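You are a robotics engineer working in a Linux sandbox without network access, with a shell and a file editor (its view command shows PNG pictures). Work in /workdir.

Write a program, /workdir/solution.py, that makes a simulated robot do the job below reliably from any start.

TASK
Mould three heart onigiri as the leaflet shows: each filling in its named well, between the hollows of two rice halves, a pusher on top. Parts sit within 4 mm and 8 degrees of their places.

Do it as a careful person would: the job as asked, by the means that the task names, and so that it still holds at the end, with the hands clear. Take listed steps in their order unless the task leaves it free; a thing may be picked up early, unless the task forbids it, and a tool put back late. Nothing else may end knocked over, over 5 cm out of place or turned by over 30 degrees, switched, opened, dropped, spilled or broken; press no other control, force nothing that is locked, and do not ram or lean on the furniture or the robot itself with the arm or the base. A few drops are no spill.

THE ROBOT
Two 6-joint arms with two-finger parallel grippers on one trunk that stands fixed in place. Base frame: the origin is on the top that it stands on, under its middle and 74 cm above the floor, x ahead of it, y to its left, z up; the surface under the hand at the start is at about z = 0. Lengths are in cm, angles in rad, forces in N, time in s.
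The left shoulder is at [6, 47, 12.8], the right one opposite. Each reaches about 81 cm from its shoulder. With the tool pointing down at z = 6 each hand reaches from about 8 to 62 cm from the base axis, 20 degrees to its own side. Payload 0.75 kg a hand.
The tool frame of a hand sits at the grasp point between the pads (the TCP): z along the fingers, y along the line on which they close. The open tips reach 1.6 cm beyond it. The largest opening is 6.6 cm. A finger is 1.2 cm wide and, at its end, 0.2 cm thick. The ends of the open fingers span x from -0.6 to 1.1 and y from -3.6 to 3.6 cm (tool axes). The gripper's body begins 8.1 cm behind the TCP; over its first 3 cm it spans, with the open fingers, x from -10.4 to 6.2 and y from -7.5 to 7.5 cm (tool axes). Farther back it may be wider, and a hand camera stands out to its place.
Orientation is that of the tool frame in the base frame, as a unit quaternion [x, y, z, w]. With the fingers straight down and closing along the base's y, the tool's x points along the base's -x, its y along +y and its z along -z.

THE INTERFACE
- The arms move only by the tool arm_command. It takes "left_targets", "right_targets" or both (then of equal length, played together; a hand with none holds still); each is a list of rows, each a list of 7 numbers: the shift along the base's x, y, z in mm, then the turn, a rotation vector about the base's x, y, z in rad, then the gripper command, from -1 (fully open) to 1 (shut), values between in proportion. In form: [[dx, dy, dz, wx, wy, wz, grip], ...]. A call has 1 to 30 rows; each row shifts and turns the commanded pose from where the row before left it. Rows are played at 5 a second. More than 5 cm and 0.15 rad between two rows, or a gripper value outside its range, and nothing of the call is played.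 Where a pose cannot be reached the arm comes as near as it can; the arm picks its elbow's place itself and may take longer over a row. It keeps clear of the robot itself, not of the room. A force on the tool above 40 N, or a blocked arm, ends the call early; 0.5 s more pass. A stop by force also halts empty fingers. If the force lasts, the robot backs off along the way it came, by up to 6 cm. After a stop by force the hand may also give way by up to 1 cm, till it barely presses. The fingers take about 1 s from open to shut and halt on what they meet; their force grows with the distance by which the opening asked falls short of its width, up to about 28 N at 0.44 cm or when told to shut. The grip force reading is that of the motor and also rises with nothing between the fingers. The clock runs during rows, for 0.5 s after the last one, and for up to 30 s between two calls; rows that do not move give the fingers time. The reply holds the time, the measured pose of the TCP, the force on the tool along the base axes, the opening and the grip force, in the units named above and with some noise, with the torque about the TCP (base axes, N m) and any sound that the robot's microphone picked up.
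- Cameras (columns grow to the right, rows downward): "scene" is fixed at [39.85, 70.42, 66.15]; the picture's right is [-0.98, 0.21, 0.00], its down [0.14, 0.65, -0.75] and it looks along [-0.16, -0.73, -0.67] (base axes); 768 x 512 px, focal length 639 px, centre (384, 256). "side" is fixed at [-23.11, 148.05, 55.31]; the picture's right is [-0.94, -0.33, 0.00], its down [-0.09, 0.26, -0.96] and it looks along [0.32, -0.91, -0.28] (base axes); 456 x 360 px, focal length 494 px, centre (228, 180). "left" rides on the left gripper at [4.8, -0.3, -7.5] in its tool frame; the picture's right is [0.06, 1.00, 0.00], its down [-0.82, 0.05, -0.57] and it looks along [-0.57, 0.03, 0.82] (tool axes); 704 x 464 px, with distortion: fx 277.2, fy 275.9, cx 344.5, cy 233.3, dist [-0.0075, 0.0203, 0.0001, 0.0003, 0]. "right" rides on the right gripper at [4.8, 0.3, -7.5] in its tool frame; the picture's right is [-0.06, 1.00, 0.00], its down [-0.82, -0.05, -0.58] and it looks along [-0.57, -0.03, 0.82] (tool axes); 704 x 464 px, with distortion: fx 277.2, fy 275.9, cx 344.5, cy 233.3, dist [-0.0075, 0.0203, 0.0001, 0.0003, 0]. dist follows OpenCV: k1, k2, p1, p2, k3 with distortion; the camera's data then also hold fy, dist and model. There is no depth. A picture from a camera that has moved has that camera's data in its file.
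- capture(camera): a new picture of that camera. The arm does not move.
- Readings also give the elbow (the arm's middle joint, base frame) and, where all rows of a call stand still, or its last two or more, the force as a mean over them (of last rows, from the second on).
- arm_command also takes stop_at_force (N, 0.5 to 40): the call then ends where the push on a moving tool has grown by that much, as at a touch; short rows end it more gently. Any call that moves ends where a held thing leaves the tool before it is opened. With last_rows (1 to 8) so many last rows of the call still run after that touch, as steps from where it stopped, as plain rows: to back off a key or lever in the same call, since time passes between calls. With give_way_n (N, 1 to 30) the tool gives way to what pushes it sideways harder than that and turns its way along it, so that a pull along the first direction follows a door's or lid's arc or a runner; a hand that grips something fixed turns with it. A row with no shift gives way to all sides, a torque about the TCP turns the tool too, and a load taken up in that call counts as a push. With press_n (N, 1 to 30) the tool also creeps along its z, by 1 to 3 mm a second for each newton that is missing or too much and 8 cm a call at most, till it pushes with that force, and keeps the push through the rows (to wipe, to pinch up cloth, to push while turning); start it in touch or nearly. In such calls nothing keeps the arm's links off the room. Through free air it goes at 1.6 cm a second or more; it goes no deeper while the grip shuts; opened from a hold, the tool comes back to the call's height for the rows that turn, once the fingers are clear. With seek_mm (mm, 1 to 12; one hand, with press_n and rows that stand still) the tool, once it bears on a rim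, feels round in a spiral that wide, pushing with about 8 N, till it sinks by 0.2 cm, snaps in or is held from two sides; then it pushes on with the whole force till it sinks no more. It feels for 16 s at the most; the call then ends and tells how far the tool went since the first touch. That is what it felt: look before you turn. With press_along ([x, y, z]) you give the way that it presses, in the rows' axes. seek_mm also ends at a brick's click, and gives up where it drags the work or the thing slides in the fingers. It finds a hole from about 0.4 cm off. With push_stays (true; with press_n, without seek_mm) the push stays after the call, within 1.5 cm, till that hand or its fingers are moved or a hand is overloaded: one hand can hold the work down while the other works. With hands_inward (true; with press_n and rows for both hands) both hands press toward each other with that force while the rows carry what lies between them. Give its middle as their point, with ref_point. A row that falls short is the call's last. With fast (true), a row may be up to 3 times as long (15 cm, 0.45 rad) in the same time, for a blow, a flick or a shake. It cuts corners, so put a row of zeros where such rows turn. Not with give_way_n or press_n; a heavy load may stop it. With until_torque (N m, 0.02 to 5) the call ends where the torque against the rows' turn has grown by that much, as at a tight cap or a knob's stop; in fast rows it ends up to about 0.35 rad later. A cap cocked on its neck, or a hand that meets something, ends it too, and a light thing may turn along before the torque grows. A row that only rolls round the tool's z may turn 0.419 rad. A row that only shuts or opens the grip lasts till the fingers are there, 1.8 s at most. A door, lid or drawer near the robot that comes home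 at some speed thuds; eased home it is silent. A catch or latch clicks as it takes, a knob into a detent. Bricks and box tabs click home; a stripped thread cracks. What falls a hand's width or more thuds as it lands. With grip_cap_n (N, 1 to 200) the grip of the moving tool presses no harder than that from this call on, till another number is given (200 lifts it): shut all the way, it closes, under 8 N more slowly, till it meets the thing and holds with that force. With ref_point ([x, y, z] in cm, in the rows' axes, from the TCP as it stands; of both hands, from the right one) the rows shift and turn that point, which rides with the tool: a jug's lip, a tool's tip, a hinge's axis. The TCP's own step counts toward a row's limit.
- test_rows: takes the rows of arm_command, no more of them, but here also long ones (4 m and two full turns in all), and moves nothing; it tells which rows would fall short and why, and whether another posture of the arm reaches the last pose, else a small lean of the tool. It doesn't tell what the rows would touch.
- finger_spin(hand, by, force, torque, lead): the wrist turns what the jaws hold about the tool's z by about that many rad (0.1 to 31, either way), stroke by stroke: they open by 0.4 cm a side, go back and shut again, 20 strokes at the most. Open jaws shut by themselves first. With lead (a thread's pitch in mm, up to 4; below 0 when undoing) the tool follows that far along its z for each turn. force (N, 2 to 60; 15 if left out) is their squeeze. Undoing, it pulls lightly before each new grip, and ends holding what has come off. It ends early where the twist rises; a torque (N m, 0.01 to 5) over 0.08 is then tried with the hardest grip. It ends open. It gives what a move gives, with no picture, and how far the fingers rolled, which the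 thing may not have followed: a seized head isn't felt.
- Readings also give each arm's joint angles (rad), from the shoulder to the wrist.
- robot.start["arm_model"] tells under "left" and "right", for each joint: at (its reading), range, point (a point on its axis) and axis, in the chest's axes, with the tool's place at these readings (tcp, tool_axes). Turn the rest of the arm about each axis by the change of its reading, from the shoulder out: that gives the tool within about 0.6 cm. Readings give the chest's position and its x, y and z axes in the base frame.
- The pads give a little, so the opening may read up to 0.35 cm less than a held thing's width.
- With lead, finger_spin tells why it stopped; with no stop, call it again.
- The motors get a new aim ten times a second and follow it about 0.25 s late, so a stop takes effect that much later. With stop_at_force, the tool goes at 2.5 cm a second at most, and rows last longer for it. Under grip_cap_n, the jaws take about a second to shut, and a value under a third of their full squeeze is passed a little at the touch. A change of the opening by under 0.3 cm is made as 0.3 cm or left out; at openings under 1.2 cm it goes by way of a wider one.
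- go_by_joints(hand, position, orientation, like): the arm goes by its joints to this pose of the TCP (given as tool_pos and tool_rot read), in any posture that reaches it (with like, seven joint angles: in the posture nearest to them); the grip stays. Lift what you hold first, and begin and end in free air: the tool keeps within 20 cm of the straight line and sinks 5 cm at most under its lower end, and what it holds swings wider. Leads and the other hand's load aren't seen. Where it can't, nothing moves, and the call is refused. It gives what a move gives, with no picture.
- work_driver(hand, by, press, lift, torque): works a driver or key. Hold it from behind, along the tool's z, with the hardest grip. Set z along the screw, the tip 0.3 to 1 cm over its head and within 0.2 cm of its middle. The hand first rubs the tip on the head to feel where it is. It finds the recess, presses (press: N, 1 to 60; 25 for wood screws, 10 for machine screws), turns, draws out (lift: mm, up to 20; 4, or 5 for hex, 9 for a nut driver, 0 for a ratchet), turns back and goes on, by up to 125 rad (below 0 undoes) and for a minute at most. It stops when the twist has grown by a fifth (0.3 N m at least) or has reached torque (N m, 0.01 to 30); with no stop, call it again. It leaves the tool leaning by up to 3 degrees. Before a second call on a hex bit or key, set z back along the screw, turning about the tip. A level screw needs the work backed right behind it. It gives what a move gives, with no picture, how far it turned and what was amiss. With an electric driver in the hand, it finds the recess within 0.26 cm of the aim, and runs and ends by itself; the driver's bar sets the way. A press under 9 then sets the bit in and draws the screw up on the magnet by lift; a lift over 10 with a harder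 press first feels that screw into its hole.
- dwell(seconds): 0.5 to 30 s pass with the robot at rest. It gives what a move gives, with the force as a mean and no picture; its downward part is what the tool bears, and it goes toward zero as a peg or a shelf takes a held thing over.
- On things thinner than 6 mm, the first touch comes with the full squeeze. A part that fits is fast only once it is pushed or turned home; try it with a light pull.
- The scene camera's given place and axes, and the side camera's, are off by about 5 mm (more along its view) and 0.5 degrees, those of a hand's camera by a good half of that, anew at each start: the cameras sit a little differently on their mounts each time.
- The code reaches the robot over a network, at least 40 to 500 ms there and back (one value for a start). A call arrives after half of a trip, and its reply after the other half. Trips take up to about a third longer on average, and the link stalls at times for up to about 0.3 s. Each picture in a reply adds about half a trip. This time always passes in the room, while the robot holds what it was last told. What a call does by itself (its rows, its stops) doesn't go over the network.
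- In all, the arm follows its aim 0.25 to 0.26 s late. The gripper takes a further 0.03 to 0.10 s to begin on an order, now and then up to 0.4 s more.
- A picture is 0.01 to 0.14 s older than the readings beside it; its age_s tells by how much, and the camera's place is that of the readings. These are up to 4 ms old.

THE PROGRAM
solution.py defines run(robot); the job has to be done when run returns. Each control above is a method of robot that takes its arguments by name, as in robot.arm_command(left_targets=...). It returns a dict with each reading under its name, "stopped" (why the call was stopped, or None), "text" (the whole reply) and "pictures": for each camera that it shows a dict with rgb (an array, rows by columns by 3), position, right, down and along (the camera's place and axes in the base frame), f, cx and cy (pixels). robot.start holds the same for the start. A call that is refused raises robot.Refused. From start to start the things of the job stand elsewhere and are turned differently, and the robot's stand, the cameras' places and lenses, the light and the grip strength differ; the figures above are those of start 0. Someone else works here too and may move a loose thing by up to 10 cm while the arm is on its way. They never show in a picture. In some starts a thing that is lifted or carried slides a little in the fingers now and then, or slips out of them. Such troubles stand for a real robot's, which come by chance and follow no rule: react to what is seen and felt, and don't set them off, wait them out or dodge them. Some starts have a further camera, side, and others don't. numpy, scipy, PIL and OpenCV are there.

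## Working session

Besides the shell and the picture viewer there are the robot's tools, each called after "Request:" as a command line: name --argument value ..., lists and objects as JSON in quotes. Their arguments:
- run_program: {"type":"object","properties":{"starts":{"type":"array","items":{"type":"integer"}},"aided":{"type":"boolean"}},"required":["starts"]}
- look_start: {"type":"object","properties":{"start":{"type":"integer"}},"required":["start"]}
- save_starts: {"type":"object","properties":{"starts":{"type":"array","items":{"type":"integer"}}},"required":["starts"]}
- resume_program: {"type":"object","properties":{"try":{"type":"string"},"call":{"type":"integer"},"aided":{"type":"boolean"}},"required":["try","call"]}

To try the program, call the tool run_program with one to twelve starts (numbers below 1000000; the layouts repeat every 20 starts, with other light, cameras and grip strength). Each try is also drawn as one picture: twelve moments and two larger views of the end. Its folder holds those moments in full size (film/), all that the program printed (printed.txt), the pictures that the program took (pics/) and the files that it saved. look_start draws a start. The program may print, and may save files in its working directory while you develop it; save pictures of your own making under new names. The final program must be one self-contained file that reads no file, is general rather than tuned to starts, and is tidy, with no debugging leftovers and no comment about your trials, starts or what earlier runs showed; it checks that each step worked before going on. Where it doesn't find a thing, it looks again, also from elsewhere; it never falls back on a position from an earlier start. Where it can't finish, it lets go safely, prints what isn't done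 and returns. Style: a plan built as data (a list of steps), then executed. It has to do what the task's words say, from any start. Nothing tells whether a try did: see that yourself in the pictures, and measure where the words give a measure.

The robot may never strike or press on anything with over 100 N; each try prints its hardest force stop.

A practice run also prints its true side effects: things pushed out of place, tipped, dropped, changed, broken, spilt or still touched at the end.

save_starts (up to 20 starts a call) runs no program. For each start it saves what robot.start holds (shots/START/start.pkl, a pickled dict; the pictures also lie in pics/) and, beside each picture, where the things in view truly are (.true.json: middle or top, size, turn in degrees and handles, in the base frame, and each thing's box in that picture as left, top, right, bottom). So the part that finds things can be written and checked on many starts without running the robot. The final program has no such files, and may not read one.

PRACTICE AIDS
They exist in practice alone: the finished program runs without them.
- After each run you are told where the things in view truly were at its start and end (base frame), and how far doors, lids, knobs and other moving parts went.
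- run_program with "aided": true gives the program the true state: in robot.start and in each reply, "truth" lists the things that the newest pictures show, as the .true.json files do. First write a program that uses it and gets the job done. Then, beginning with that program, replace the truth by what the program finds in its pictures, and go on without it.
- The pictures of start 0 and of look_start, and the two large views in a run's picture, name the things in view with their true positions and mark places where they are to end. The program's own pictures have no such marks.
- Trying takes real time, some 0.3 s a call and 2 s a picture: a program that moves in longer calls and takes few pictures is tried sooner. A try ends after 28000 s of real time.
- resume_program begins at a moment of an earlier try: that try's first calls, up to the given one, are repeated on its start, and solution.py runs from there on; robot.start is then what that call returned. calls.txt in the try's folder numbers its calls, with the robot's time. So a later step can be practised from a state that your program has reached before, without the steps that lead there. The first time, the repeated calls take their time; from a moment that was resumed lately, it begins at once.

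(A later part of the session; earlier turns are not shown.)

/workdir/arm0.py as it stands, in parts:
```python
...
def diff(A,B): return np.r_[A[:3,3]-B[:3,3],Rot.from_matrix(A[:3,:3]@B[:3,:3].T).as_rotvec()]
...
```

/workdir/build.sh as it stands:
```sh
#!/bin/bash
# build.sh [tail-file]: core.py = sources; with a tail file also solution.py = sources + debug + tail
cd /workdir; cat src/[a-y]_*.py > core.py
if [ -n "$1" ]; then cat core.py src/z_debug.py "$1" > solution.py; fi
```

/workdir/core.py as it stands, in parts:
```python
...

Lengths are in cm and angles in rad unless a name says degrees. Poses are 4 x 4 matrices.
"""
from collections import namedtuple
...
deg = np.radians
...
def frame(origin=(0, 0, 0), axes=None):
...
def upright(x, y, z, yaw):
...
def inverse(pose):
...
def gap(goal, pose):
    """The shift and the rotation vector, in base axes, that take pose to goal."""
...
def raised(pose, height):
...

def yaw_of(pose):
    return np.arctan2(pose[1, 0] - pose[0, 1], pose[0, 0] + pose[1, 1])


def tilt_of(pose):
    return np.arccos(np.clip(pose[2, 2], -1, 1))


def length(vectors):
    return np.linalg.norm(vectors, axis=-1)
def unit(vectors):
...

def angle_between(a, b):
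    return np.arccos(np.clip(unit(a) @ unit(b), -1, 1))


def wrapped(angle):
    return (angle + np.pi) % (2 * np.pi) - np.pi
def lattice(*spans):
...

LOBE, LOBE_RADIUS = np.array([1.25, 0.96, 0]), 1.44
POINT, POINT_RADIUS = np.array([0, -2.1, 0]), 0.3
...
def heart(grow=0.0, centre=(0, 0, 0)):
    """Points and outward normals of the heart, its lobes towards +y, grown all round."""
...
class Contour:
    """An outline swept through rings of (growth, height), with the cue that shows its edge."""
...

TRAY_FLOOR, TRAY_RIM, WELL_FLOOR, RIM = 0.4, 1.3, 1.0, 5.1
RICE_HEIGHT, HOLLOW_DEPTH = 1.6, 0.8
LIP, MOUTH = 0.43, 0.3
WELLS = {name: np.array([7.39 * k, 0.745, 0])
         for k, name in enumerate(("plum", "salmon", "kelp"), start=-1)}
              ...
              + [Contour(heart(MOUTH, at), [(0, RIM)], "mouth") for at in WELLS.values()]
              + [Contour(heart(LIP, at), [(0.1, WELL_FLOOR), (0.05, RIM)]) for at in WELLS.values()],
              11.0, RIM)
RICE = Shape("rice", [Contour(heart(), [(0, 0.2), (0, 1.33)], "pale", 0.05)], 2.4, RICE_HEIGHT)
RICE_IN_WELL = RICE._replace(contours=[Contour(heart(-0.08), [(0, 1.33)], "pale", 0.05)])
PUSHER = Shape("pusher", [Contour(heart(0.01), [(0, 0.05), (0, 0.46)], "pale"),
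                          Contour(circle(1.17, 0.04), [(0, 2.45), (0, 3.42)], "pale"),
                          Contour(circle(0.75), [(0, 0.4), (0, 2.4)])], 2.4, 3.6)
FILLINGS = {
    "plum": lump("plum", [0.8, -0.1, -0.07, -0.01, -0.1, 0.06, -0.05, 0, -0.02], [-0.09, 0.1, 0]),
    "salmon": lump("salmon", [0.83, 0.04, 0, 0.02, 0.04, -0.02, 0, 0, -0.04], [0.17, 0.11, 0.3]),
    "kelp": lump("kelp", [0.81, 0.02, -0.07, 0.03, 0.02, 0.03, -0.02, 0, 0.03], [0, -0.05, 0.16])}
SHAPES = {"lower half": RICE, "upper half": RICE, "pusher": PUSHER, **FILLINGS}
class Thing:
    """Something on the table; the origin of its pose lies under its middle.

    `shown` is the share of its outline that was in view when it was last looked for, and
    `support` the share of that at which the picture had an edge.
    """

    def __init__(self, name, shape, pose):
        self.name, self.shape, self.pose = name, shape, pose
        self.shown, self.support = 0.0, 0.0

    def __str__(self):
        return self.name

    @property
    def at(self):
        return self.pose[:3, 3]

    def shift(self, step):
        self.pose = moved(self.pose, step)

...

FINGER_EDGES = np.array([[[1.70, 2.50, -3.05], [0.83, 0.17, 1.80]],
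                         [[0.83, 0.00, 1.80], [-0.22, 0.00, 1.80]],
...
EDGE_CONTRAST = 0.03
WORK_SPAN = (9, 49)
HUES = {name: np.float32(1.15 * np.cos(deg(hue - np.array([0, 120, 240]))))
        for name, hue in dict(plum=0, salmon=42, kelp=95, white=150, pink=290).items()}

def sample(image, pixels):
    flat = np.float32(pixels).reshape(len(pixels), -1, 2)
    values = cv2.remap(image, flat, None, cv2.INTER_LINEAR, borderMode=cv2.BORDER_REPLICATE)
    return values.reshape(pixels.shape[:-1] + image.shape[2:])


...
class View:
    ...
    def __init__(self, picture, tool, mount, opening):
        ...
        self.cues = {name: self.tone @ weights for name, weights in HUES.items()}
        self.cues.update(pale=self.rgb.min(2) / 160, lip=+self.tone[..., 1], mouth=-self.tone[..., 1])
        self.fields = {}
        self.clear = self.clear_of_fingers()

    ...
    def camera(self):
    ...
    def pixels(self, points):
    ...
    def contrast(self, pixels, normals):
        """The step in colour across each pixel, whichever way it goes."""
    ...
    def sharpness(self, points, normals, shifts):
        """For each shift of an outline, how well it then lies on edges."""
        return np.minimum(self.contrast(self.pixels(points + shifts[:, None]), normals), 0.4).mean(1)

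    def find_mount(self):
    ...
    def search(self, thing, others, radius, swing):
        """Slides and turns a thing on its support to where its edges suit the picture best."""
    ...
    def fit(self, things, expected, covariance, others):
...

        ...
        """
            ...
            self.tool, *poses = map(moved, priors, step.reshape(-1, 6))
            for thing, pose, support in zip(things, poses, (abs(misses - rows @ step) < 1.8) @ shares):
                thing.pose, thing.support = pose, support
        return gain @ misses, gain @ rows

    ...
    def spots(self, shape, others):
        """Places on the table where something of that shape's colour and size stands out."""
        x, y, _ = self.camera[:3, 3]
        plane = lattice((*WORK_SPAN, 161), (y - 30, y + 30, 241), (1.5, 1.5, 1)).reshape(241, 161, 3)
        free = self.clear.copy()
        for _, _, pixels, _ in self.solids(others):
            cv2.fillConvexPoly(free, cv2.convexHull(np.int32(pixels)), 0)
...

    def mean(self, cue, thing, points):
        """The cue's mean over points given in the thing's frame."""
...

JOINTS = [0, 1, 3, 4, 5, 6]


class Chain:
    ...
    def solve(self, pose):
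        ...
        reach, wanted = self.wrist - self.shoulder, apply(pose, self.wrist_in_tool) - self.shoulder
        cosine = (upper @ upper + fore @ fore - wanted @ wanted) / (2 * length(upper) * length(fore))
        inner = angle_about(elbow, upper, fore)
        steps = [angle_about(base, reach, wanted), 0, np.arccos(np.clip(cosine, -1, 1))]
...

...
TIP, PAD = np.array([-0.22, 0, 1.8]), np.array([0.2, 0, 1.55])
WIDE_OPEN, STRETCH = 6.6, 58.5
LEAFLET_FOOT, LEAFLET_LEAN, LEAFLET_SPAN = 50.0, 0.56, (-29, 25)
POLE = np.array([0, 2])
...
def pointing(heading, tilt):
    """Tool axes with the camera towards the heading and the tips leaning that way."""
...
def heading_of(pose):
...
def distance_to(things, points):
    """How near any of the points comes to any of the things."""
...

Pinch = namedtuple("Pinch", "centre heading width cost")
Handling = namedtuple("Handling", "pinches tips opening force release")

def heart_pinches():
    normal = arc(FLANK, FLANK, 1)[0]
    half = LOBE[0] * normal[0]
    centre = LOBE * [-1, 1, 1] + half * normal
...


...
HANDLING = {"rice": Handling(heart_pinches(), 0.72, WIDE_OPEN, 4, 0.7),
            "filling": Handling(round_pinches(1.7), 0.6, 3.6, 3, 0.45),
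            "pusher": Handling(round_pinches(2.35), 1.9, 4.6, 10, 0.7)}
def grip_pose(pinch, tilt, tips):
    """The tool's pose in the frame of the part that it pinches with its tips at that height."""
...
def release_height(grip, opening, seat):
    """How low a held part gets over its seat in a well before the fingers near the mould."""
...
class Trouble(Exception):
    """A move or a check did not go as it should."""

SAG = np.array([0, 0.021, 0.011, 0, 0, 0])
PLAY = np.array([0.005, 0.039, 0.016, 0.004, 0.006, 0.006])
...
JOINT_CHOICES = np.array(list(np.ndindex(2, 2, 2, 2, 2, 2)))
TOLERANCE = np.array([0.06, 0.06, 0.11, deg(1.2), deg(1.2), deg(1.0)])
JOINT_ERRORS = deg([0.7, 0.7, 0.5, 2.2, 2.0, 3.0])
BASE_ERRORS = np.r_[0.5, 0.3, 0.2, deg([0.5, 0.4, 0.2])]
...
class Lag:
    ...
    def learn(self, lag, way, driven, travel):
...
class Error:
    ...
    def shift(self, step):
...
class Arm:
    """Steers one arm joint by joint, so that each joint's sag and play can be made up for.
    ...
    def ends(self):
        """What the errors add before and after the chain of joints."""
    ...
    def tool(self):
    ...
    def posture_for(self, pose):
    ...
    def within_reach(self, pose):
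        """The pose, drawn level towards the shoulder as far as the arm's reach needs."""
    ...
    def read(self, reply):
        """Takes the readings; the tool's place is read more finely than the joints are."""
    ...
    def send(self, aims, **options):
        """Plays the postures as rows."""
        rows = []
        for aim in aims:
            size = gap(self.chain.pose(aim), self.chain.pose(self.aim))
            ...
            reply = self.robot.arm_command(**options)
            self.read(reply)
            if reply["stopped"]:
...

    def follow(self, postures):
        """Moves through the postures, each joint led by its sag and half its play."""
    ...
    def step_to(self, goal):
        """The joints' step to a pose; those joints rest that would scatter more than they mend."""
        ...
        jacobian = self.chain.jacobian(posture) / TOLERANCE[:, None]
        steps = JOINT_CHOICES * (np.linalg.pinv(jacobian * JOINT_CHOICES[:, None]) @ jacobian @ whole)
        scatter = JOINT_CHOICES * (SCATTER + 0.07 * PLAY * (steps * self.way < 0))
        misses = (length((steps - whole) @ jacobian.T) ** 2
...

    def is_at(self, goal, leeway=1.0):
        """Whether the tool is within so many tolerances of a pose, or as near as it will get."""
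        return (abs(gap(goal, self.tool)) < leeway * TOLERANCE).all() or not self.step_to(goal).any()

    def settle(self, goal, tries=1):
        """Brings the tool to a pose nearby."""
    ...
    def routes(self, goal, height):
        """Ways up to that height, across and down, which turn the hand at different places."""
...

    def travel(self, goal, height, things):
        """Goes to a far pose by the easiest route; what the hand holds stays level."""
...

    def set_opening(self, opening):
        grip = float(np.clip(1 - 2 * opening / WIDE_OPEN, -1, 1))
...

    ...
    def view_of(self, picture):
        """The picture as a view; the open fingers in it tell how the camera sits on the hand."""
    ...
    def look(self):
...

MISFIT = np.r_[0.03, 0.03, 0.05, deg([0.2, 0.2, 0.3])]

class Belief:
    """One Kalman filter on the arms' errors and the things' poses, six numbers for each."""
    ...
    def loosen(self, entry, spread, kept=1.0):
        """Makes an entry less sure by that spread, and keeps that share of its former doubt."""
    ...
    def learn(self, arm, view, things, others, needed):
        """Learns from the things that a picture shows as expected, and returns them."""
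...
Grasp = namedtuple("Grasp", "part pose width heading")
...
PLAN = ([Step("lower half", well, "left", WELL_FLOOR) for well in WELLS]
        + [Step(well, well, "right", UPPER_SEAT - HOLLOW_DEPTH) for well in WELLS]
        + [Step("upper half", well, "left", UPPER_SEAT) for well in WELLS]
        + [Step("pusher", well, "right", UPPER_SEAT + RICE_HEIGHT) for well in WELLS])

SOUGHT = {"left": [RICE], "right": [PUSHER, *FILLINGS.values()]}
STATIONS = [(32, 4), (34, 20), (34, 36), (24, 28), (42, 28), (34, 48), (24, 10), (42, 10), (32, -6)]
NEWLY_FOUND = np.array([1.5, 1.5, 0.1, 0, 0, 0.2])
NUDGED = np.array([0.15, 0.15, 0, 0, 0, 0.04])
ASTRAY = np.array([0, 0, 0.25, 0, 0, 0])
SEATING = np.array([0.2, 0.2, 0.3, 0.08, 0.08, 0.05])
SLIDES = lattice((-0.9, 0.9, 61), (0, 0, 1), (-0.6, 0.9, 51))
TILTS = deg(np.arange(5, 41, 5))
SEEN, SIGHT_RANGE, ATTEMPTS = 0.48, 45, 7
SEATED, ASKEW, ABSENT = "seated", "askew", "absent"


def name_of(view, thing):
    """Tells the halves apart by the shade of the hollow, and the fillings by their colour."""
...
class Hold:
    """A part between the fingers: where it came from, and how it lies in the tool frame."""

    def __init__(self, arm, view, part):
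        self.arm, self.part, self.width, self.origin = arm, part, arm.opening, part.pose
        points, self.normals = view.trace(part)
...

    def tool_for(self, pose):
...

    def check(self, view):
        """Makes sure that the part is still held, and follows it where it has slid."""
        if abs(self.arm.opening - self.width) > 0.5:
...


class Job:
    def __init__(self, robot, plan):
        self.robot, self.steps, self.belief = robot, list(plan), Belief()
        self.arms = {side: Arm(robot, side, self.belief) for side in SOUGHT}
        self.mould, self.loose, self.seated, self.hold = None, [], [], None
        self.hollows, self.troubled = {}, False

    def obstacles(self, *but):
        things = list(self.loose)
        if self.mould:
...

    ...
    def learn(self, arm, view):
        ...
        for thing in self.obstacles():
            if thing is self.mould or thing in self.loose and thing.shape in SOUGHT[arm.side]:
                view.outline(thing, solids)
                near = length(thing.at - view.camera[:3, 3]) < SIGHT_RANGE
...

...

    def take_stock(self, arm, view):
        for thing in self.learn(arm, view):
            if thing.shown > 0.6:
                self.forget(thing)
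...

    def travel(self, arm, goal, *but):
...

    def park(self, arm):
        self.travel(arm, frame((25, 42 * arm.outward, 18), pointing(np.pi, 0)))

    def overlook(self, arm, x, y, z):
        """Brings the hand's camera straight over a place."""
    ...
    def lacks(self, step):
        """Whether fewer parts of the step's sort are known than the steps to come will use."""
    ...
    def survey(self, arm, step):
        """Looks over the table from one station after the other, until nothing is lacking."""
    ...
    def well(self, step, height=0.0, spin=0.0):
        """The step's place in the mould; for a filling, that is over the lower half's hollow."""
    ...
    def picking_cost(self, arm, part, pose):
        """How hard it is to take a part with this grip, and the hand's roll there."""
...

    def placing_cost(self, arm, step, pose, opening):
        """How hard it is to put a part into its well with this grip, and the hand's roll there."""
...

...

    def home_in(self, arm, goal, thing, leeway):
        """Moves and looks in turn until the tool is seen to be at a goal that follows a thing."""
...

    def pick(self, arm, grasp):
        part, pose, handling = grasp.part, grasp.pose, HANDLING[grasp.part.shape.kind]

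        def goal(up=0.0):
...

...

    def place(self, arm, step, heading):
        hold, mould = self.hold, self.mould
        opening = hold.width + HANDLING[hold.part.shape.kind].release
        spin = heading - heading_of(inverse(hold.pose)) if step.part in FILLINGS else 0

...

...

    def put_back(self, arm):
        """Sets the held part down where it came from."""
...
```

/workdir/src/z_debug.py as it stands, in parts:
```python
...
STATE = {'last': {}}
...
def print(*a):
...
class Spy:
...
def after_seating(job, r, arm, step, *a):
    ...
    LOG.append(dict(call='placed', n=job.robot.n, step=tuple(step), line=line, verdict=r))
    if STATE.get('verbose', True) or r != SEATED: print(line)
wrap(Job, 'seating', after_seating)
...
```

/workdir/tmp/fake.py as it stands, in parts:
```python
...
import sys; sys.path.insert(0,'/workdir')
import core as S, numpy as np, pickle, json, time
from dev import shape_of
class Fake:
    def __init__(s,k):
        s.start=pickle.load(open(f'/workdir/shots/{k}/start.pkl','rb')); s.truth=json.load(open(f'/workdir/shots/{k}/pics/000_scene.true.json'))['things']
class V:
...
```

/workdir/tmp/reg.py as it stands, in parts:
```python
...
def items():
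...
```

```bash
cd /workdir && python3 - <<'E'
def sub(f,a,b):
    s=open(f).read(); assert s.count(a)==1,(f,a,s.count(a)); open(f,'w').write(s.replace(a,b))
def cut(f,a,b,new):
    s=open(f).read(); i=s.index(a); j=s.index(b,i) if b else len(s); open(f,'w').write(s[:i]+new+s[j:])
f='src/a_geometry.py'
sub(f,'''Lengths are in cm and angles in rad unless a name says degrees. Poses are 4 x 4 matrices.
''','''PLAN lists the steps and Job carries them out. Things are found by their outlines in the hand
cameras' pictures, which also tell how far each hand truly is from where its motors read it.
Lengths are in cm, angles in rad and forces in N. Poses are 4 x 4 matrices.
''')
sub(f,'''def tilt_of(pose):
    return np.arccos(np.clip(pose[2, 2], -1, 1))


''','')
sub(f,'''def angle_between(a, b):
    return np.arccos(np.clip(unit(a) @ unit(b), -1, 1))


''','')
sub(f,'''def yaw_of(pose):
    return np.arctan2(pose[1, 0] - pose[0, 1], pose[0, 0] + pose[1, 1])


''','')
open('src/z_debug.py','a').write('''def tilt_of(pose): return np.arccos(np.clip(pose[2, 2], -1, 1))
def yaw_of(pose): return np.arctan2(pose[1, 0] - pose[0, 1], pose[0, 0] + pose[1, 1])
''')
sub('dev.py','import core\n','''import core
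def tilt_of(pose): return np.arccos(np.clip(pose[2, 2], -1, 1))
def yaw_of(pose): return np.arctan2(pose[1, 0] - pose[0, 1], pose[0, 0] + pose[1, 1])
core.tilt_of=tilt_of; core.yaw_of=yaw_of
''')

f='src/b_shapes.py'
sub(f,'''LOBE, LOBE_RADIUS =''','''# The heart is two round lobes and a rounded point, joined by straight flanks.
LOBE, LOBE_RADIUS =''')
sub(f,'''TRAY_FLOOR, TRAY_RIM, WELL_FLOOR, RIM = 0.4, 1.3, 1.0, 5.1
RICE_HEIGHT, HOLLOW_DEPTH = 1.6, 0.8
LIP, MOUTH = 0.43, 0.3
''','''TRAY_FLOOR, TRAY_RIM, WELL_FLOOR, RIM = 0.4, 1.3, 1.0, 5.1  # heights over the table
RICE_HEIGHT, HOLLOW_DEPTH = 1.6, 0.8
LIP, MOUTH = 0.43, 0.3  # by how much a well's rim and its opening outgrow a half
# The wells' middles in the mould's frame, in the order of their labels.
''')

f='src/c_vision.py'
sub(f,'''FINGER_EDGES =''','''# One finger in the tool frame, with the hand shut.
FINGER_EDGES =''')
sub(f,'''WORK_SPAN = (9, 49)
''','''WORK_SPAN = (9, 49)  # how far ahead things are looked for
''')
sub(f,'''def sample(image, pixels):
''','''def sample(image, pixels):
    if not len(pixels):
        return np.zeros(pixels.shape[:-1] + image.shape[2:])
''')

f='src/d_chain.py'
sub(f,"JOINTS = [0, 1, 3, 4, 5, 6]\n","JOINTS = [0, 1, 3, 4, 5, 6]  # the joints that move, of the seven that are read\n")

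f='src/e_hand.py'
sub(f,'''WIDE_OPEN, STRETCH = 6.6, 58.5
''','''WIDE_OPEN = 6.6
STRETCH = 58.5  # the farthest that the wrist is sent from the shoulder
# The hand's body stays out of the zone of the leaning leaflet and away from the camera's pole.
''')
sub(f,'''Pinch = namedtuple(''','''# A pinch is a way to take a part. `tips` is the height of the fingertips over the part's foot,
# `opening` the gap to approach with, and `release` by how much the fingers open to let go.
Pinch = namedtuple(''')
sub(f,'''def heart_pinches():
''','''def heart_pinches():
    """Between a flank and the far lobe, or, less firmly, between the point and the notch."""
''')

f='src/f_arm.py'
sub(f,'''SAG = np.array''','''class OutOfReach(Trouble):
    """No grip brings a part from where it lies to where it is wanted."""


# For each joint: how it rests off its aim, and how much that varies.
SAG = np.array''')
sub(f,'''JOINT_ERRORS = deg(''','''# The spreads of the errors by which the tool lies off its reading.
JOINT_ERRORS = deg(''')
cut(f,'''        rows = []
        for aim in aims:''','''            self.read(reply)''','''        path = [self.aim]
        for aim in aims:
            size = gap(self.chain.pose(aim), self.chain.pose(path[-1]))
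            count = int(max(length(size[:3]) / 4.7, length(size[3:]) / 0.143)) + 1
            path += list(np.linspace(path[-1], aim, count + 1)[1:])
        while len(path) > 1:
            poses = [self.chain.pose(aim) for aim in path[:31]]
            options[self.side + "_targets"] = [
                [*(gap(b, a) * [10, 10, 10, 1, 1, 1]).tolist(), self.grip]
                for a, b in zip(poses, poses[1:])]
            reply = self.robot.arm_command(**options)
            path = path[len(poses) - 1:]
            self.aim = path[0]
''')

f='src/g_belief.py'
sub(f,"MISFIT = ","# How far off a thing may seem in one picture, since its outline is modelled only roughly.\nMISFIT = ")

f='src/h_job.py'
cut(f,'SOUGHT = {','SEATED, ASKEW, ABSENT =','''SOUGHT = {"left": [RICE], "right": [PUSHER, *FILLINGS.values()]}
# Where a hand looks from; y counts towards its own side.
STATIONS = [(32, 4), (34, 20), (34, 36), (24, 28), (42, 28), (34, 48), (24, 10), (42, 10), (32, -6)]
# Spreads of a thing's pose, as shift and rotation vector.
NEWLY_FOUND = np.array([1.5, 1.5, 0.1, 0, 0, 0.2])
NUDGED = np.array([0.15, 0.15, 0, 0, 0, 0.04])
ASTRAY = np.array([0, 0, 0.25, 0, 0, 0])
SEATING = np.array([0.2, 0.2, 0.3, 0.08, 0.08, 0.05])
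SLIDES = lattice((-0.9, 0.9, 61), (0, 0, 1), (-0.6, 0.9, 51))  # of a part along the pads
TILTS = deg(np.arange(5, 41, 5))
SEEN = 0.48  # the support at which a known thing counts as still there
SIGHT_RANGE, ATTEMPTS = 45, 7
''')
sub(f,'''    def check(self, view):
        """Makes sure''','''    def spin_for(self, heading):
        """The part's turn at which the hand has that heading."""
        return heading - heading_of(inverse(self.pose))

    def check(self, view):
        """Makes sure''')
sub(f,'''class Job:
    def __init__(self, robot, plan):
        self.robot, self.steps, self.belief = robot, list(plan), Belief()
        self.arms = {side: Arm(robot, side, self.belief) for side in SOUGHT}
''','''class Job:
    """Carries out a plan with one arm at a time, and keeps track of the things on the table."""

    def __init__(self, robot, plan):
        self.robot, self.steps, self.belief = robot, list(plan), Belief()
        self.arms = {side: Arm(robot, side, self.belief) for side in SOUGHT}
        self.working = self.arms["right"]
        self.faults = (Trouble, robot.Refused, ValueError, cv2.error)
''')
sub(f,'''            if thing is self.mould or thing in self.loose and thing.shape in SOUGHT[arm.side]:
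''','''            sought = thing.shape in SOUGHT[arm.side] or thing.name == self.steps[0].part
            if thing is self.mould or thing in self.loose and sought:
''')
sub(f,'''    def take_stock(self, arm, view):
''','''    def take_stock(self, arm, view):
        """Forgets the things that are gone from their places, and looks for new ones."""
''')
sub(f,'''    def park(self, arm):
        self.travel(arm, frame((25, 42 * arm.outward, 18), pointing(np.pi, 0)))

''','')
cut(f,'    def placing_cost(','    def home_in(','''    def placing_cost(self, arm, step, place, pose, opening):
        """How hard it is to put a part in its place with this grip, and the hand's roll there."""
        release = release_height(pose, opening, step.seat)
        tools = [raised(place, height) @ pose for height in (release, RIM + 1.5)]
        strain = max(arm.strain(tool, self.obstacles()) for tool in tools)
        return strain + 4 * (release - step.seat), arm.posture_for(tools[0])[5]

    def choose(self, arm, step, place, tried):
        """The easiest part and grip, to pick and to place; a grip that failed twice is disliked."""
        best, least = None, np.inf
        parts = [thing for thing in self.loose if thing.name == step.part]
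        if not parts:
            raise Trouble(f"no {step.part} is to be found")
        pinches, tips, _, _, release = HANDLING[parts[0].shape.kind]
        same = np.eye(len(pinches), dtype=bool) | (step.part in FILLINGS)
        uses = np.array([sum(abs(wrapped(pinch.heading - grasp.heading)) < 0.5 for grasp in tried)
                         for pinch in pinches])
        dislike = 3 * np.maximum(uses - 1, 0) + [pinch.cost for pinch in pinches]
        for tilt in TILTS:
            poses = [grip_pose(pinch, tilt, tips) for pinch in pinches]
            placing = np.array([self.placing_cost(arm, step, place, pose, pinch.width + release)
                                for pinch, pose in zip(pinches, poses)])
            placing[:, 0] += dislike + (tilt / 0.35) ** 2
            for part in parts if placing[:, 0].min() < least else ():
                picking = np.array([self.picking_cost(arm, part, pose) for pose in poses])
                rolls = abs(picking[:, 1:] - placing[:, 1])
                costs = np.where(same, picking[:, :1] + placing[:, 0] + rolls / 3, np.inf)
                i, k = np.unravel_index(costs.argmin(), costs.shape)
                if costs[i, k] < least:
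                    best = Grasp(part, poses[i], pinches[i].width, pinches[k].heading)
                    least = costs[i, k]
        if best is None:
            raise OutOfReach(f"the {arm.side} hand has no grip that suits the {step.part}")
        return best

''')
sub(f,'''    def pick(self, arm, grasp):
''','''    def pick(self, arm, grasp):
        """Comes down on a part, looking on the way, pinches it and lifts it."""
''')
sub(f,'''    def place(self, arm, step, heading):
''','''    def place(self, arm, step, heading):
        """Lowers the held part into its well, looking on the way, and lets go of it."""
''')
sub(f,"spin = heading - heading_of(inverse(hold.pose)) if step.part in FILLINGS else 0","spin = hold.spin_for(heading) if step.part in FILLINGS else 0")
cut(f,'    def put_back(',None,'''    def second_look(self, arm, step):
        """Judges the step's part again, from straight above its well."""
        if not self.mould:
            self.survey(arm, step)
        self.overlook(arm, *self.well(step)[:2, 3] + (0, 1.5 * arm.outward), 12.5)
        return self.seating(arm, step)

    def set_down(self, arm):
        """Lowers the held part onto its resting place."""
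        hold = self.hold
        if arm.tool[2, 3] < 12:
            arm.settle(arm.within_reach(raised(arm.tool, 3)))
        self.travel(arm, hold.tool_for(raised(hold.rest, 4)))
        view = arm.look()
        hold.check(view)
        self.learn(arm, view)
        for height in (1, 0.15):
            arm.settle(hold.tool_for(raised(hold.rest, height)), 2)
        hold.part.pose = hold.rest
        self.belief.loosen(hold.part, NEWLY_FOUND)
        self.loose.append(hold.part)

    def let_go(self, arm):
        """Leaves the hand empty, open and above everything."""
        try:
            if self.hold and abs(arm.opening - self.hold.width) < 0.5:
                self.set_down(arm)
        except self.faults as fault:
            print(fault)
        self.hold = None
        if arm.grip == 1 and arm.opening > 0.8:
            arm.set_opening(arm.opening + 0.45)
        arm.settle(arm.within_reach(raised(arm.tool, max(12 - arm.tool[2, 3], 0))))
        arm.set_opening(WIDE_OPEN)

    def withdraw(self, arm):
        """Parks the arm on its own side with an empty hand."""
        for _ in range(2):
            try:
                self.let_go(arm)
                self.travel(arm, frame((25, 42 * arm.outward, 18), pointing(np.pi, 0)))
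                return
            except self.faults as fault:
                print(fault)

    def turn_to(self, side):
        """Makes way for that side's arm, and returns it."""
        if side != self.working.side:
            self.withdraw(self.working)
            self.working = self.arms[side]
        return self.working

    def hand_over(self, arm, step):
        """Sets the step's part down beside the mould; returns the arm that is nearer its well."""
        spots = lattice((15, 45, 16), (-12, 12, 13), (0, 0, 1)) + Y * self.mould.at[1]
        free = [spot for spot in spots if distance_to(self.obstacles(), spot[None]) > 8]
        place = frame(min(free, key=lambda spot: length(spot - 24 * X)), self.mould.pose[:3, :3])
        grasp = self.choose(arm, step, place, [])
        self.pick(arm, grasp)
        self.hold.rest = place @ upright(0, 0, 0, self.hold.spin_for(grasp.heading))
        self.let_go(arm)
        return self.turn_to("left" if self.well(step)[1, 3] > 0 else "right")

    def prepare(self, step, tried, afresh):
        """Finds the step's part; returns an arm and a grasp that bring it to the well."""
        arm = self.turn_to(step.side)
        if afresh or not self.mould or self.lacks(step):
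            self.survey(arm, step)
        try:
            return arm, self.choose(arm, step, self.well(step), tried)
        except OutOfReach:
            arm = self.hand_over(arm, step)
            self.survey(arm, step)
            return arm, self.choose(arm, step, self.well(step), tried)

    def perform(self, step):
        """Carries out one step, starting anew after any trouble; returns how the part lies."""
        fetched, tried = False, []
        for attempt in range(ATTEMPTS):
            try:
                if attempt:
                    self.let_go(self.working)
                if fetched:
                    seating = self.second_look(self.working, step)
                    if seating != ABSENT:
                        return seating
                    fetched = False
                arm, grasp = self.prepare(step, tried, attempt > 0)
                tried.append(grasp)
                self.pick(arm, grasp)
                fetched = True
                self.place(arm, step, grasp.heading)
                if self.seating(arm, step) == SEATED:
                    return SEATED
                print(f"the {step.part} in the {step.well} well needs a second look")
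            except self.faults as fault:
                print(fault)
                self.troubled = True
        return ABSENT

    def carry_out(self):
        for arm in self.arms.values():
            arm.view_of(self.robot.start["pictures"][arm.side])
        while self.steps:
            step = self.steps[0]
            seating = self.perform(step)
            if seating != SEATED:
                print(f"the {step.part} in the {step.well} well is {seating}")
                break
            place = frame(WELLS[step.well] + Z * step.seat)
            self.seated.append(Thing(step.part, SHAPES[step.part], place))
            self.steps.pop(0)
        self.withdraw(self.working)
        for step in self.steps:
            print(f"not done: {step.part} into the {step.well} well")


def run(robot):
    Job(robot, PLAN).carry_out()
''')
sub(f,'''"""A part between the fingers: where it came from, and how it lies in the tool frame."""''','''"""A part between the fingers: how it lies in the tool frame, and where it can be set down."""''')
sub(f,"self.arm, self.part, self.width, self.origin = arm,","self.arm, self.part, self.width, self.rest = arm,")
sub('tmp/fake.py',"class Fake:\n","class Fake:\n    Refused=KeyboardInterrupt\n")
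E
./build.sh; awk 'length>100{print FILENAME": "FNR": "length}' core.py; python3 - <<'E'
import ast,re,collections
s=open('/workdir/core.py').read(); t=ast.parse(s); c=collections.Counter(re.findall(r'[A-Za-z_]\w*',re.sub(r'""".*?"""|#[^\n]*','',s,flags=re.S)))
print([n for n,k in c.items() if k==1 and (re.search(r'def %s\b|class %s\b|^%s\b|\b%s(,.*)? = '%(n,n,n,n),s,re.M))])
E
export OMP_NUM_THREADS=1; (python3 tmp/fake3.py 12 27 32 37 > tmp/f2a.txt 2>&1 & python3 tmp/fake3.py 41 59 64 77 > tmp/f2b.txt 2>&1; wait); cat tmp/f2a.txt tmp/f2b.txt
```

```text
core.py: 167: 101
core.py: 249: 102
core.py: 292: 101
core.py: 447: 103
core.py: 465: 101
core.py: 548: 101
core.py: 833: 102
core.py: 841: 101
['__str__', 'run']
12 37.4 -5.3 -115 left 0 []   48/20/4.6   48/25/4.6  -48/ 5/4.6 off 1.5
27 29.8 -5.9 -64 left 0 [] -132/ 5/4.6  -48/20/4.6 -132/ 5/4.6 off 1.5
32 32.9 -3.6 -64 left 0 [] -132/ 5/4.6  -48/20/4.6   48/30/4.6 off 1.5
37 33.9 -6.4 73 left 0 [] -132/35/4.6 -180/20/4.6  -48/10/4.6 off 1.5
41 35.2 -5.9 118 left 0 []  -48/ 5/4.6   48/ 5/4.6  132/25/4.6 off 1.5
59 35.9 -5.9 -44 left 0 []  -48/ 5/4.6  -48/25/4.6    0/35/4.6 off 3.6
64 32.3 -6.4 -65 left 0 []  -48/ 5/4.6  -48/25/4.6  -48/ 5/4.6 off 1.5
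77 32.6 -4.8 -60 left 0 []  -48/ 5/4.6  -48/25/4.6  -48/ 5/4.6 off 1.5
```

```bash
cd /workdir && python3 - <<'E'
def sub(f,a,b):
    s=open(f).read(); assert s.count(a)==1,(f,a,s.count(a)); open(f,'w').write(s.replace(a,b))
sub('src/b_shapes.py','''              + [Contour(heart(LIP, at), [(0.1, WELL_FLOOR), (0.05, RIM)]) for at in WELLS.values()],
''','''              + [Contour(heart(LIP, at), [(0.1, WELL_FLOOR), (0.05, RIM)])
                 for at in WELLS.values()],
''')
f='src/c_vision.py'
sub(f,'''        self.cues.update(pale=self.rgb.min(2) / 160, lip=+self.tone[..., 1], mouth=-self.tone[..., 1])
''','''        green = self.tone[..., 1].copy()
        self.cues.update(pale=self.rgb.min(2) / 160, lip=green, mouth=-green)
''')
sub(f,'''        return np.minimum(self.contrast(self.pixels(points + shifts[:, None]), normals), 0.4).mean(1)
''','''        pixels = self.pixels(points + shifts[:, None])
        return np.minimum(self.contrast(pixels, normals), 0.4).mean(1)
''')
sub(f,'''            for thing, pose, support in zip(things, poses, (abs(misses - rows @ step) < 1.8) @ shares):
''','''            supports = (abs(misses - rows @ step) < 1.8) @ shares
            for thing, pose, support in zip(things, poses, supports):
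''')
sub(f,'''        plane = lattice((*WORK_SPAN, 161), (y - 30, y + 30, 241), (1.5, 1.5, 1)).reshape(241, 161, 3)
        free = self.clear.copy()
''','''        plane = lattice((*WORK_SPAN, 161), (y - 30, y + 30, 241), (1.5, 1.5, 1))
        plane, free = plane.reshape(241, 161, 3), self.clear.copy()
''')
sub(f,"        x, y, _ = self.camera[:3, 3]\n","        y = self.camera[1, 3]\n")
sub('src/d_chain.py','''        cosine = (upper @ upper + fore @ fore - wanted @ wanted) / (2 * length(upper) * length(fore))
''','''        cosine = ((upper @ upper + fore @ fore - wanted @ wanted)
                  / (2 * length(upper) * length(fore)))
''')
f='src/f_arm.py'
sub(f,'''        steps = JOINT_CHOICES * (np.linalg.pinv(jacobian * JOINT_CHOICES[:, None]) @ jacobian @ whole)
''','''        solvers = np.linalg.pinv(jacobian * JOINT_CHOICES[:, None])
        steps = JOINT_CHOICES * (solvers @ jacobian @ whole)
''')
sub(f,'''        return (abs(gap(goal, self.tool)) < leeway * TOLERANCE).all() or not self.step_to(goal).any()
''','''        near = abs(gap(goal, self.tool)) < leeway * TOLERANCE
        return near.all() or not self.step_to(goal).any()
''')
sub('src/z_debug.py',"    if STATE.get('verbose', True) or r != SEATED: print(line)","    if STATE.get('verbose', True) or r != SEATED: print(line)")
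E
cat > tmp/t4.py <<'E'

STATE['verbose'] = False
_init = Spy.__init__
def init(s, robot):
    _init(s, robot); rng = STATE['rng'] = np.random.default_rng(int(robot.start['pictures']['scene']['rgb'].sum()))
    order = rng.permutation(12)
    STATE.update(reach={int(rng.choice([2, 8])), int(rng.choice([3, 9, 3, 9, 1, 4]))}, second=set(order[4:10]), mould={order[2]}, part={order[3]})
Spy.__init__ = init
def due(kind):
    k = 12 - len(STATE['job'].steps)
    if k in STATE[kind]: STATE[kind].remove(k); return True
_choose = Job.choose
def choose(job, arm, step, place, tried):
    if due('reach'): print('TEST hand-over', step.part, step.well); raise OutOfReach('test')
    return _choose(job, arm, step, place, tried)
Job.choose = choose
_seating = Job.seating
def seating(job, arm, step):
    r = _seating(job, arm, step)
    if r == SEATED and due('second'): STATE['quiet'] = True; return ASKEW
    return r
Job.seating = seating
_print2 = print
def print(*a):
    if not STATE.pop('quiet', False): _print2(*a)
def jolt(thing, lo, hi):
    rng = STATE['rng']; d = lo * (hi / lo) ** rng.random(); a = rng.uniform(0, 7); y = rng.uniform(-1, 1) * min(0.1 * d, 0.25)
    thing.shift(np.r_[d * np.cos(a), d * np.sin(a), 0, 0, 0, y]); print('TEST wrong belief', thing, '%.1f cm %.0f deg' % (d, np.degrees(y)))
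_place = Job.place
def place(job, arm, step, heading):
    if due('mould'): jolt(job.mould, 0.3, 4)
    _place(job, arm, step, heading)
Job.place = place
_sight = Job.sight
def sight(job, arm, wanted):
    view = _sight(job, arm, wanted)
    if wanted is not job.mould and not job.hold and arm.tool[2, 3] > 8 and due('part'): jolt(wanted, 0.3, 2.5)
    return view
Job.sight = sight
E
./build.sh tmp/t4.py; awk 'length>100{print FILENAME": "FNR": "length}' core.py; python3 -c "import solution"
export YR="(-11,6)" OMP_NUM_THREADS=1
(timeout 400 python3 tmp/fake2.py 300 360 > tmp/f2a.txt 2>&1 & timeout 400 python3 tmp/fake2.py 360 420 > tmp/f2b.txt 2>&1; wait); cat tmp/f2a.txt tmp/f2b.txt | wc -l; cat tmp/f2a.txt tmp/f2b.txt | grep -v "left 0 \[\]"
```

```text
60
301 28.4 -5.1 154 left 7 ['the kelp in the kelp well is absent', 'the right arm has no free way']  135/10/3.2  135/10/3.2 -105/20/2.8 off 1.5
316 26.7 5.4 6 left 9 ['the plum in the plum well is absent', 'the right arm has no free way']   45/10/3.2 off 1.5
```

```bash
cd /workdir && export YR="(-11,6)" OMP_NUM_THREADS=1; time python3 tmp/fake3.py 301 316; tail -2 tmp/f2a.txt tmp/f2b.txt; uptime
```

```text
   from overlook [20.97 -3.05 11.46] to [21.45 -3.98 12.5 ] h 90 t 30 [40.23  0.56  0.7   8.81] [ 1.31  0.22  1.72 -0.2   0.91 -2.59] [1.13 0.1  1.89 0.34 0.7  2.49]
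     [40.23  0.23  0.7   0.27]
     [40.23  0.23  0.67  0.12]
     [40.23  0.23  0.7   0.79]
     [32.15 -0.08  0.7   4.83]
301 28.4 -5.1 154 left 7 ['the kelp in the kelp well is absent']  132/30/4.6 -180/15/4.6 -132/ 5/4.6 off 1.5
   from overlook [18.89  4.95 11.51] to [19.22  3.81 12.5 ] h 90 t 30 [46.14  0.36  0.74  4.73] [ 1.36  0.55  1.15 -0.08  1.29 -2.66] [1.26 0.3  1.61 0.23 0.74 2.7 ]
     [46.14  0.24  0.74 -0.96]
     [46.14  0.25  0.73 -1.01]
     [46.14  0.23  0.74 -0.89]
     [32.14 -0.08  0.71  2.95]
316 26.7 5.4 6 left 9 ['the plum in the plum well is absent']   48/ 5/4.6   48/ 5/4.6  132/ 5/4.6 off 1.5
 14:35:47 up  5:52,  0 users,  load average: 1.57, 1.63, 1.23
real	0m14.066s
user	0m13.991s
sys	0m0.044s
tail: option used in invalid context -- 2
```

```bash
cd /workdir && python3 - <<'E'
def sub(f,a,b):
    s=open(f).read(); assert s.count(a)==1,(f,a,s.count(a)); open(f,'w').write(s.replace(a,b))
def cut(f,a,b,new):
    s=open(f).read(); i=s.index(a); j=s.index(b,i) if b else len(s); open(f,'w').write(s[:i]+new+s[j:])
f='src/f_arm.py'
sub(f,'''    @property
    def tool(self):
        base, hand = self.ends()
        return base @ self.chain.pose(self.posture + self.joints.value) @ hand
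''','''    def tool_at(self, posture):
        base, hand = self.ends()
        return base @ self.chain.pose(posture + self.joints.value) @ hand

    @property
    def tool(self):
        return self.tool_at(self.posture)
''')
cut(f,'    def travel(self','    def set_opening','''    def postures_along(self, route):
        """The postures for a route; where the hand cannot roll far enough, it waits at its stop."""
        postures = np.array([self.posture] + [self.posture_for(pose) for pose in route])
        postures[:-1, 5] = np.unwrap(postures[:-1, 5])
        postures[:, 5] = np.clip(postures[:, 5], *self.chain.limits[:, 5] + (0.03, -0.03))
        return postures

    def travel(self, goal, height, things):
        """Goes to a far pose by the easiest route; what the hand holds stays level."""
        best, least, start = None, np.inf, self.tool
        for route in self.routes(goal, height):
            postures = self.postures_along(route)
            if len(route) / 30 < least and abs(np.diff(postures, axis=0)).max() < 0.6:
                poses = [self.tool_at(posture) for posture in postures]
                away = [pose for pose in poses if length(gap(pose, start)[:2]) > 2
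                        or length(gap(pose, start)[3:]) > 0.1] or poses[-1:]
                cost = len(route) / 30 + max(self.strain(pose, things, 0) for pose in away)
                if cost < least:
                    best, least = postures, cost
        if best is None:
            raise Trouble(f"the {self.side} arm has no free way")
        self.follow(best[1:][np.r_[abs(np.diff(best[:-1], axis=0)).max(1) > 1e-4, True]])

''')
E
./build.sh tmp/t4.py; awk 'length>100{print FILENAME": "FNR": "length}' core.py; export YR="(-11,6)" OMP_NUM_THREADS=1; python3 tmp/fake3.py 301 316; YR="(-7,2)" python3 tmp/fake3.py 32 37 59
(timeout 480 python3 tmp/fake2.py 330 420 > tmp/f2a.txt 2>&1 & timeout 480 python3 tmp/fake2.py 420 520 > tmp/f2b.txt 2>&1; wait); cat tmp/f2a.txt tmp/f2b.txt | wc -l; cat tmp/f2a.txt tmp/f2b.txt | grep -v "left 0 \[\]"
```

```text
301 28.4 -5.1 154 left 0 []  132/30/4.6 -180/15/4.6 -132/ 5/4.6 off 1.5
316 26.7 5.4 6 left 0 []   48/ 5/4.6   48/ 5/4.6  132/ 5/4.6 off 1.5
32 32.9 -3.6 -64 left 0 [] -132/ 5/4.6  -48/20/4.6   48/30/4.6 off 1.5
37 33.9 -6.4 73 left 0 [] -132/35/4.6 -180/20/4.6  -48/10/4.6 off 1.5
59 35.9 -5.9 -44 left 0 []  -48/ 5/4.6  -48/25/4.6    0/35/4.6 off 3.6
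72
```

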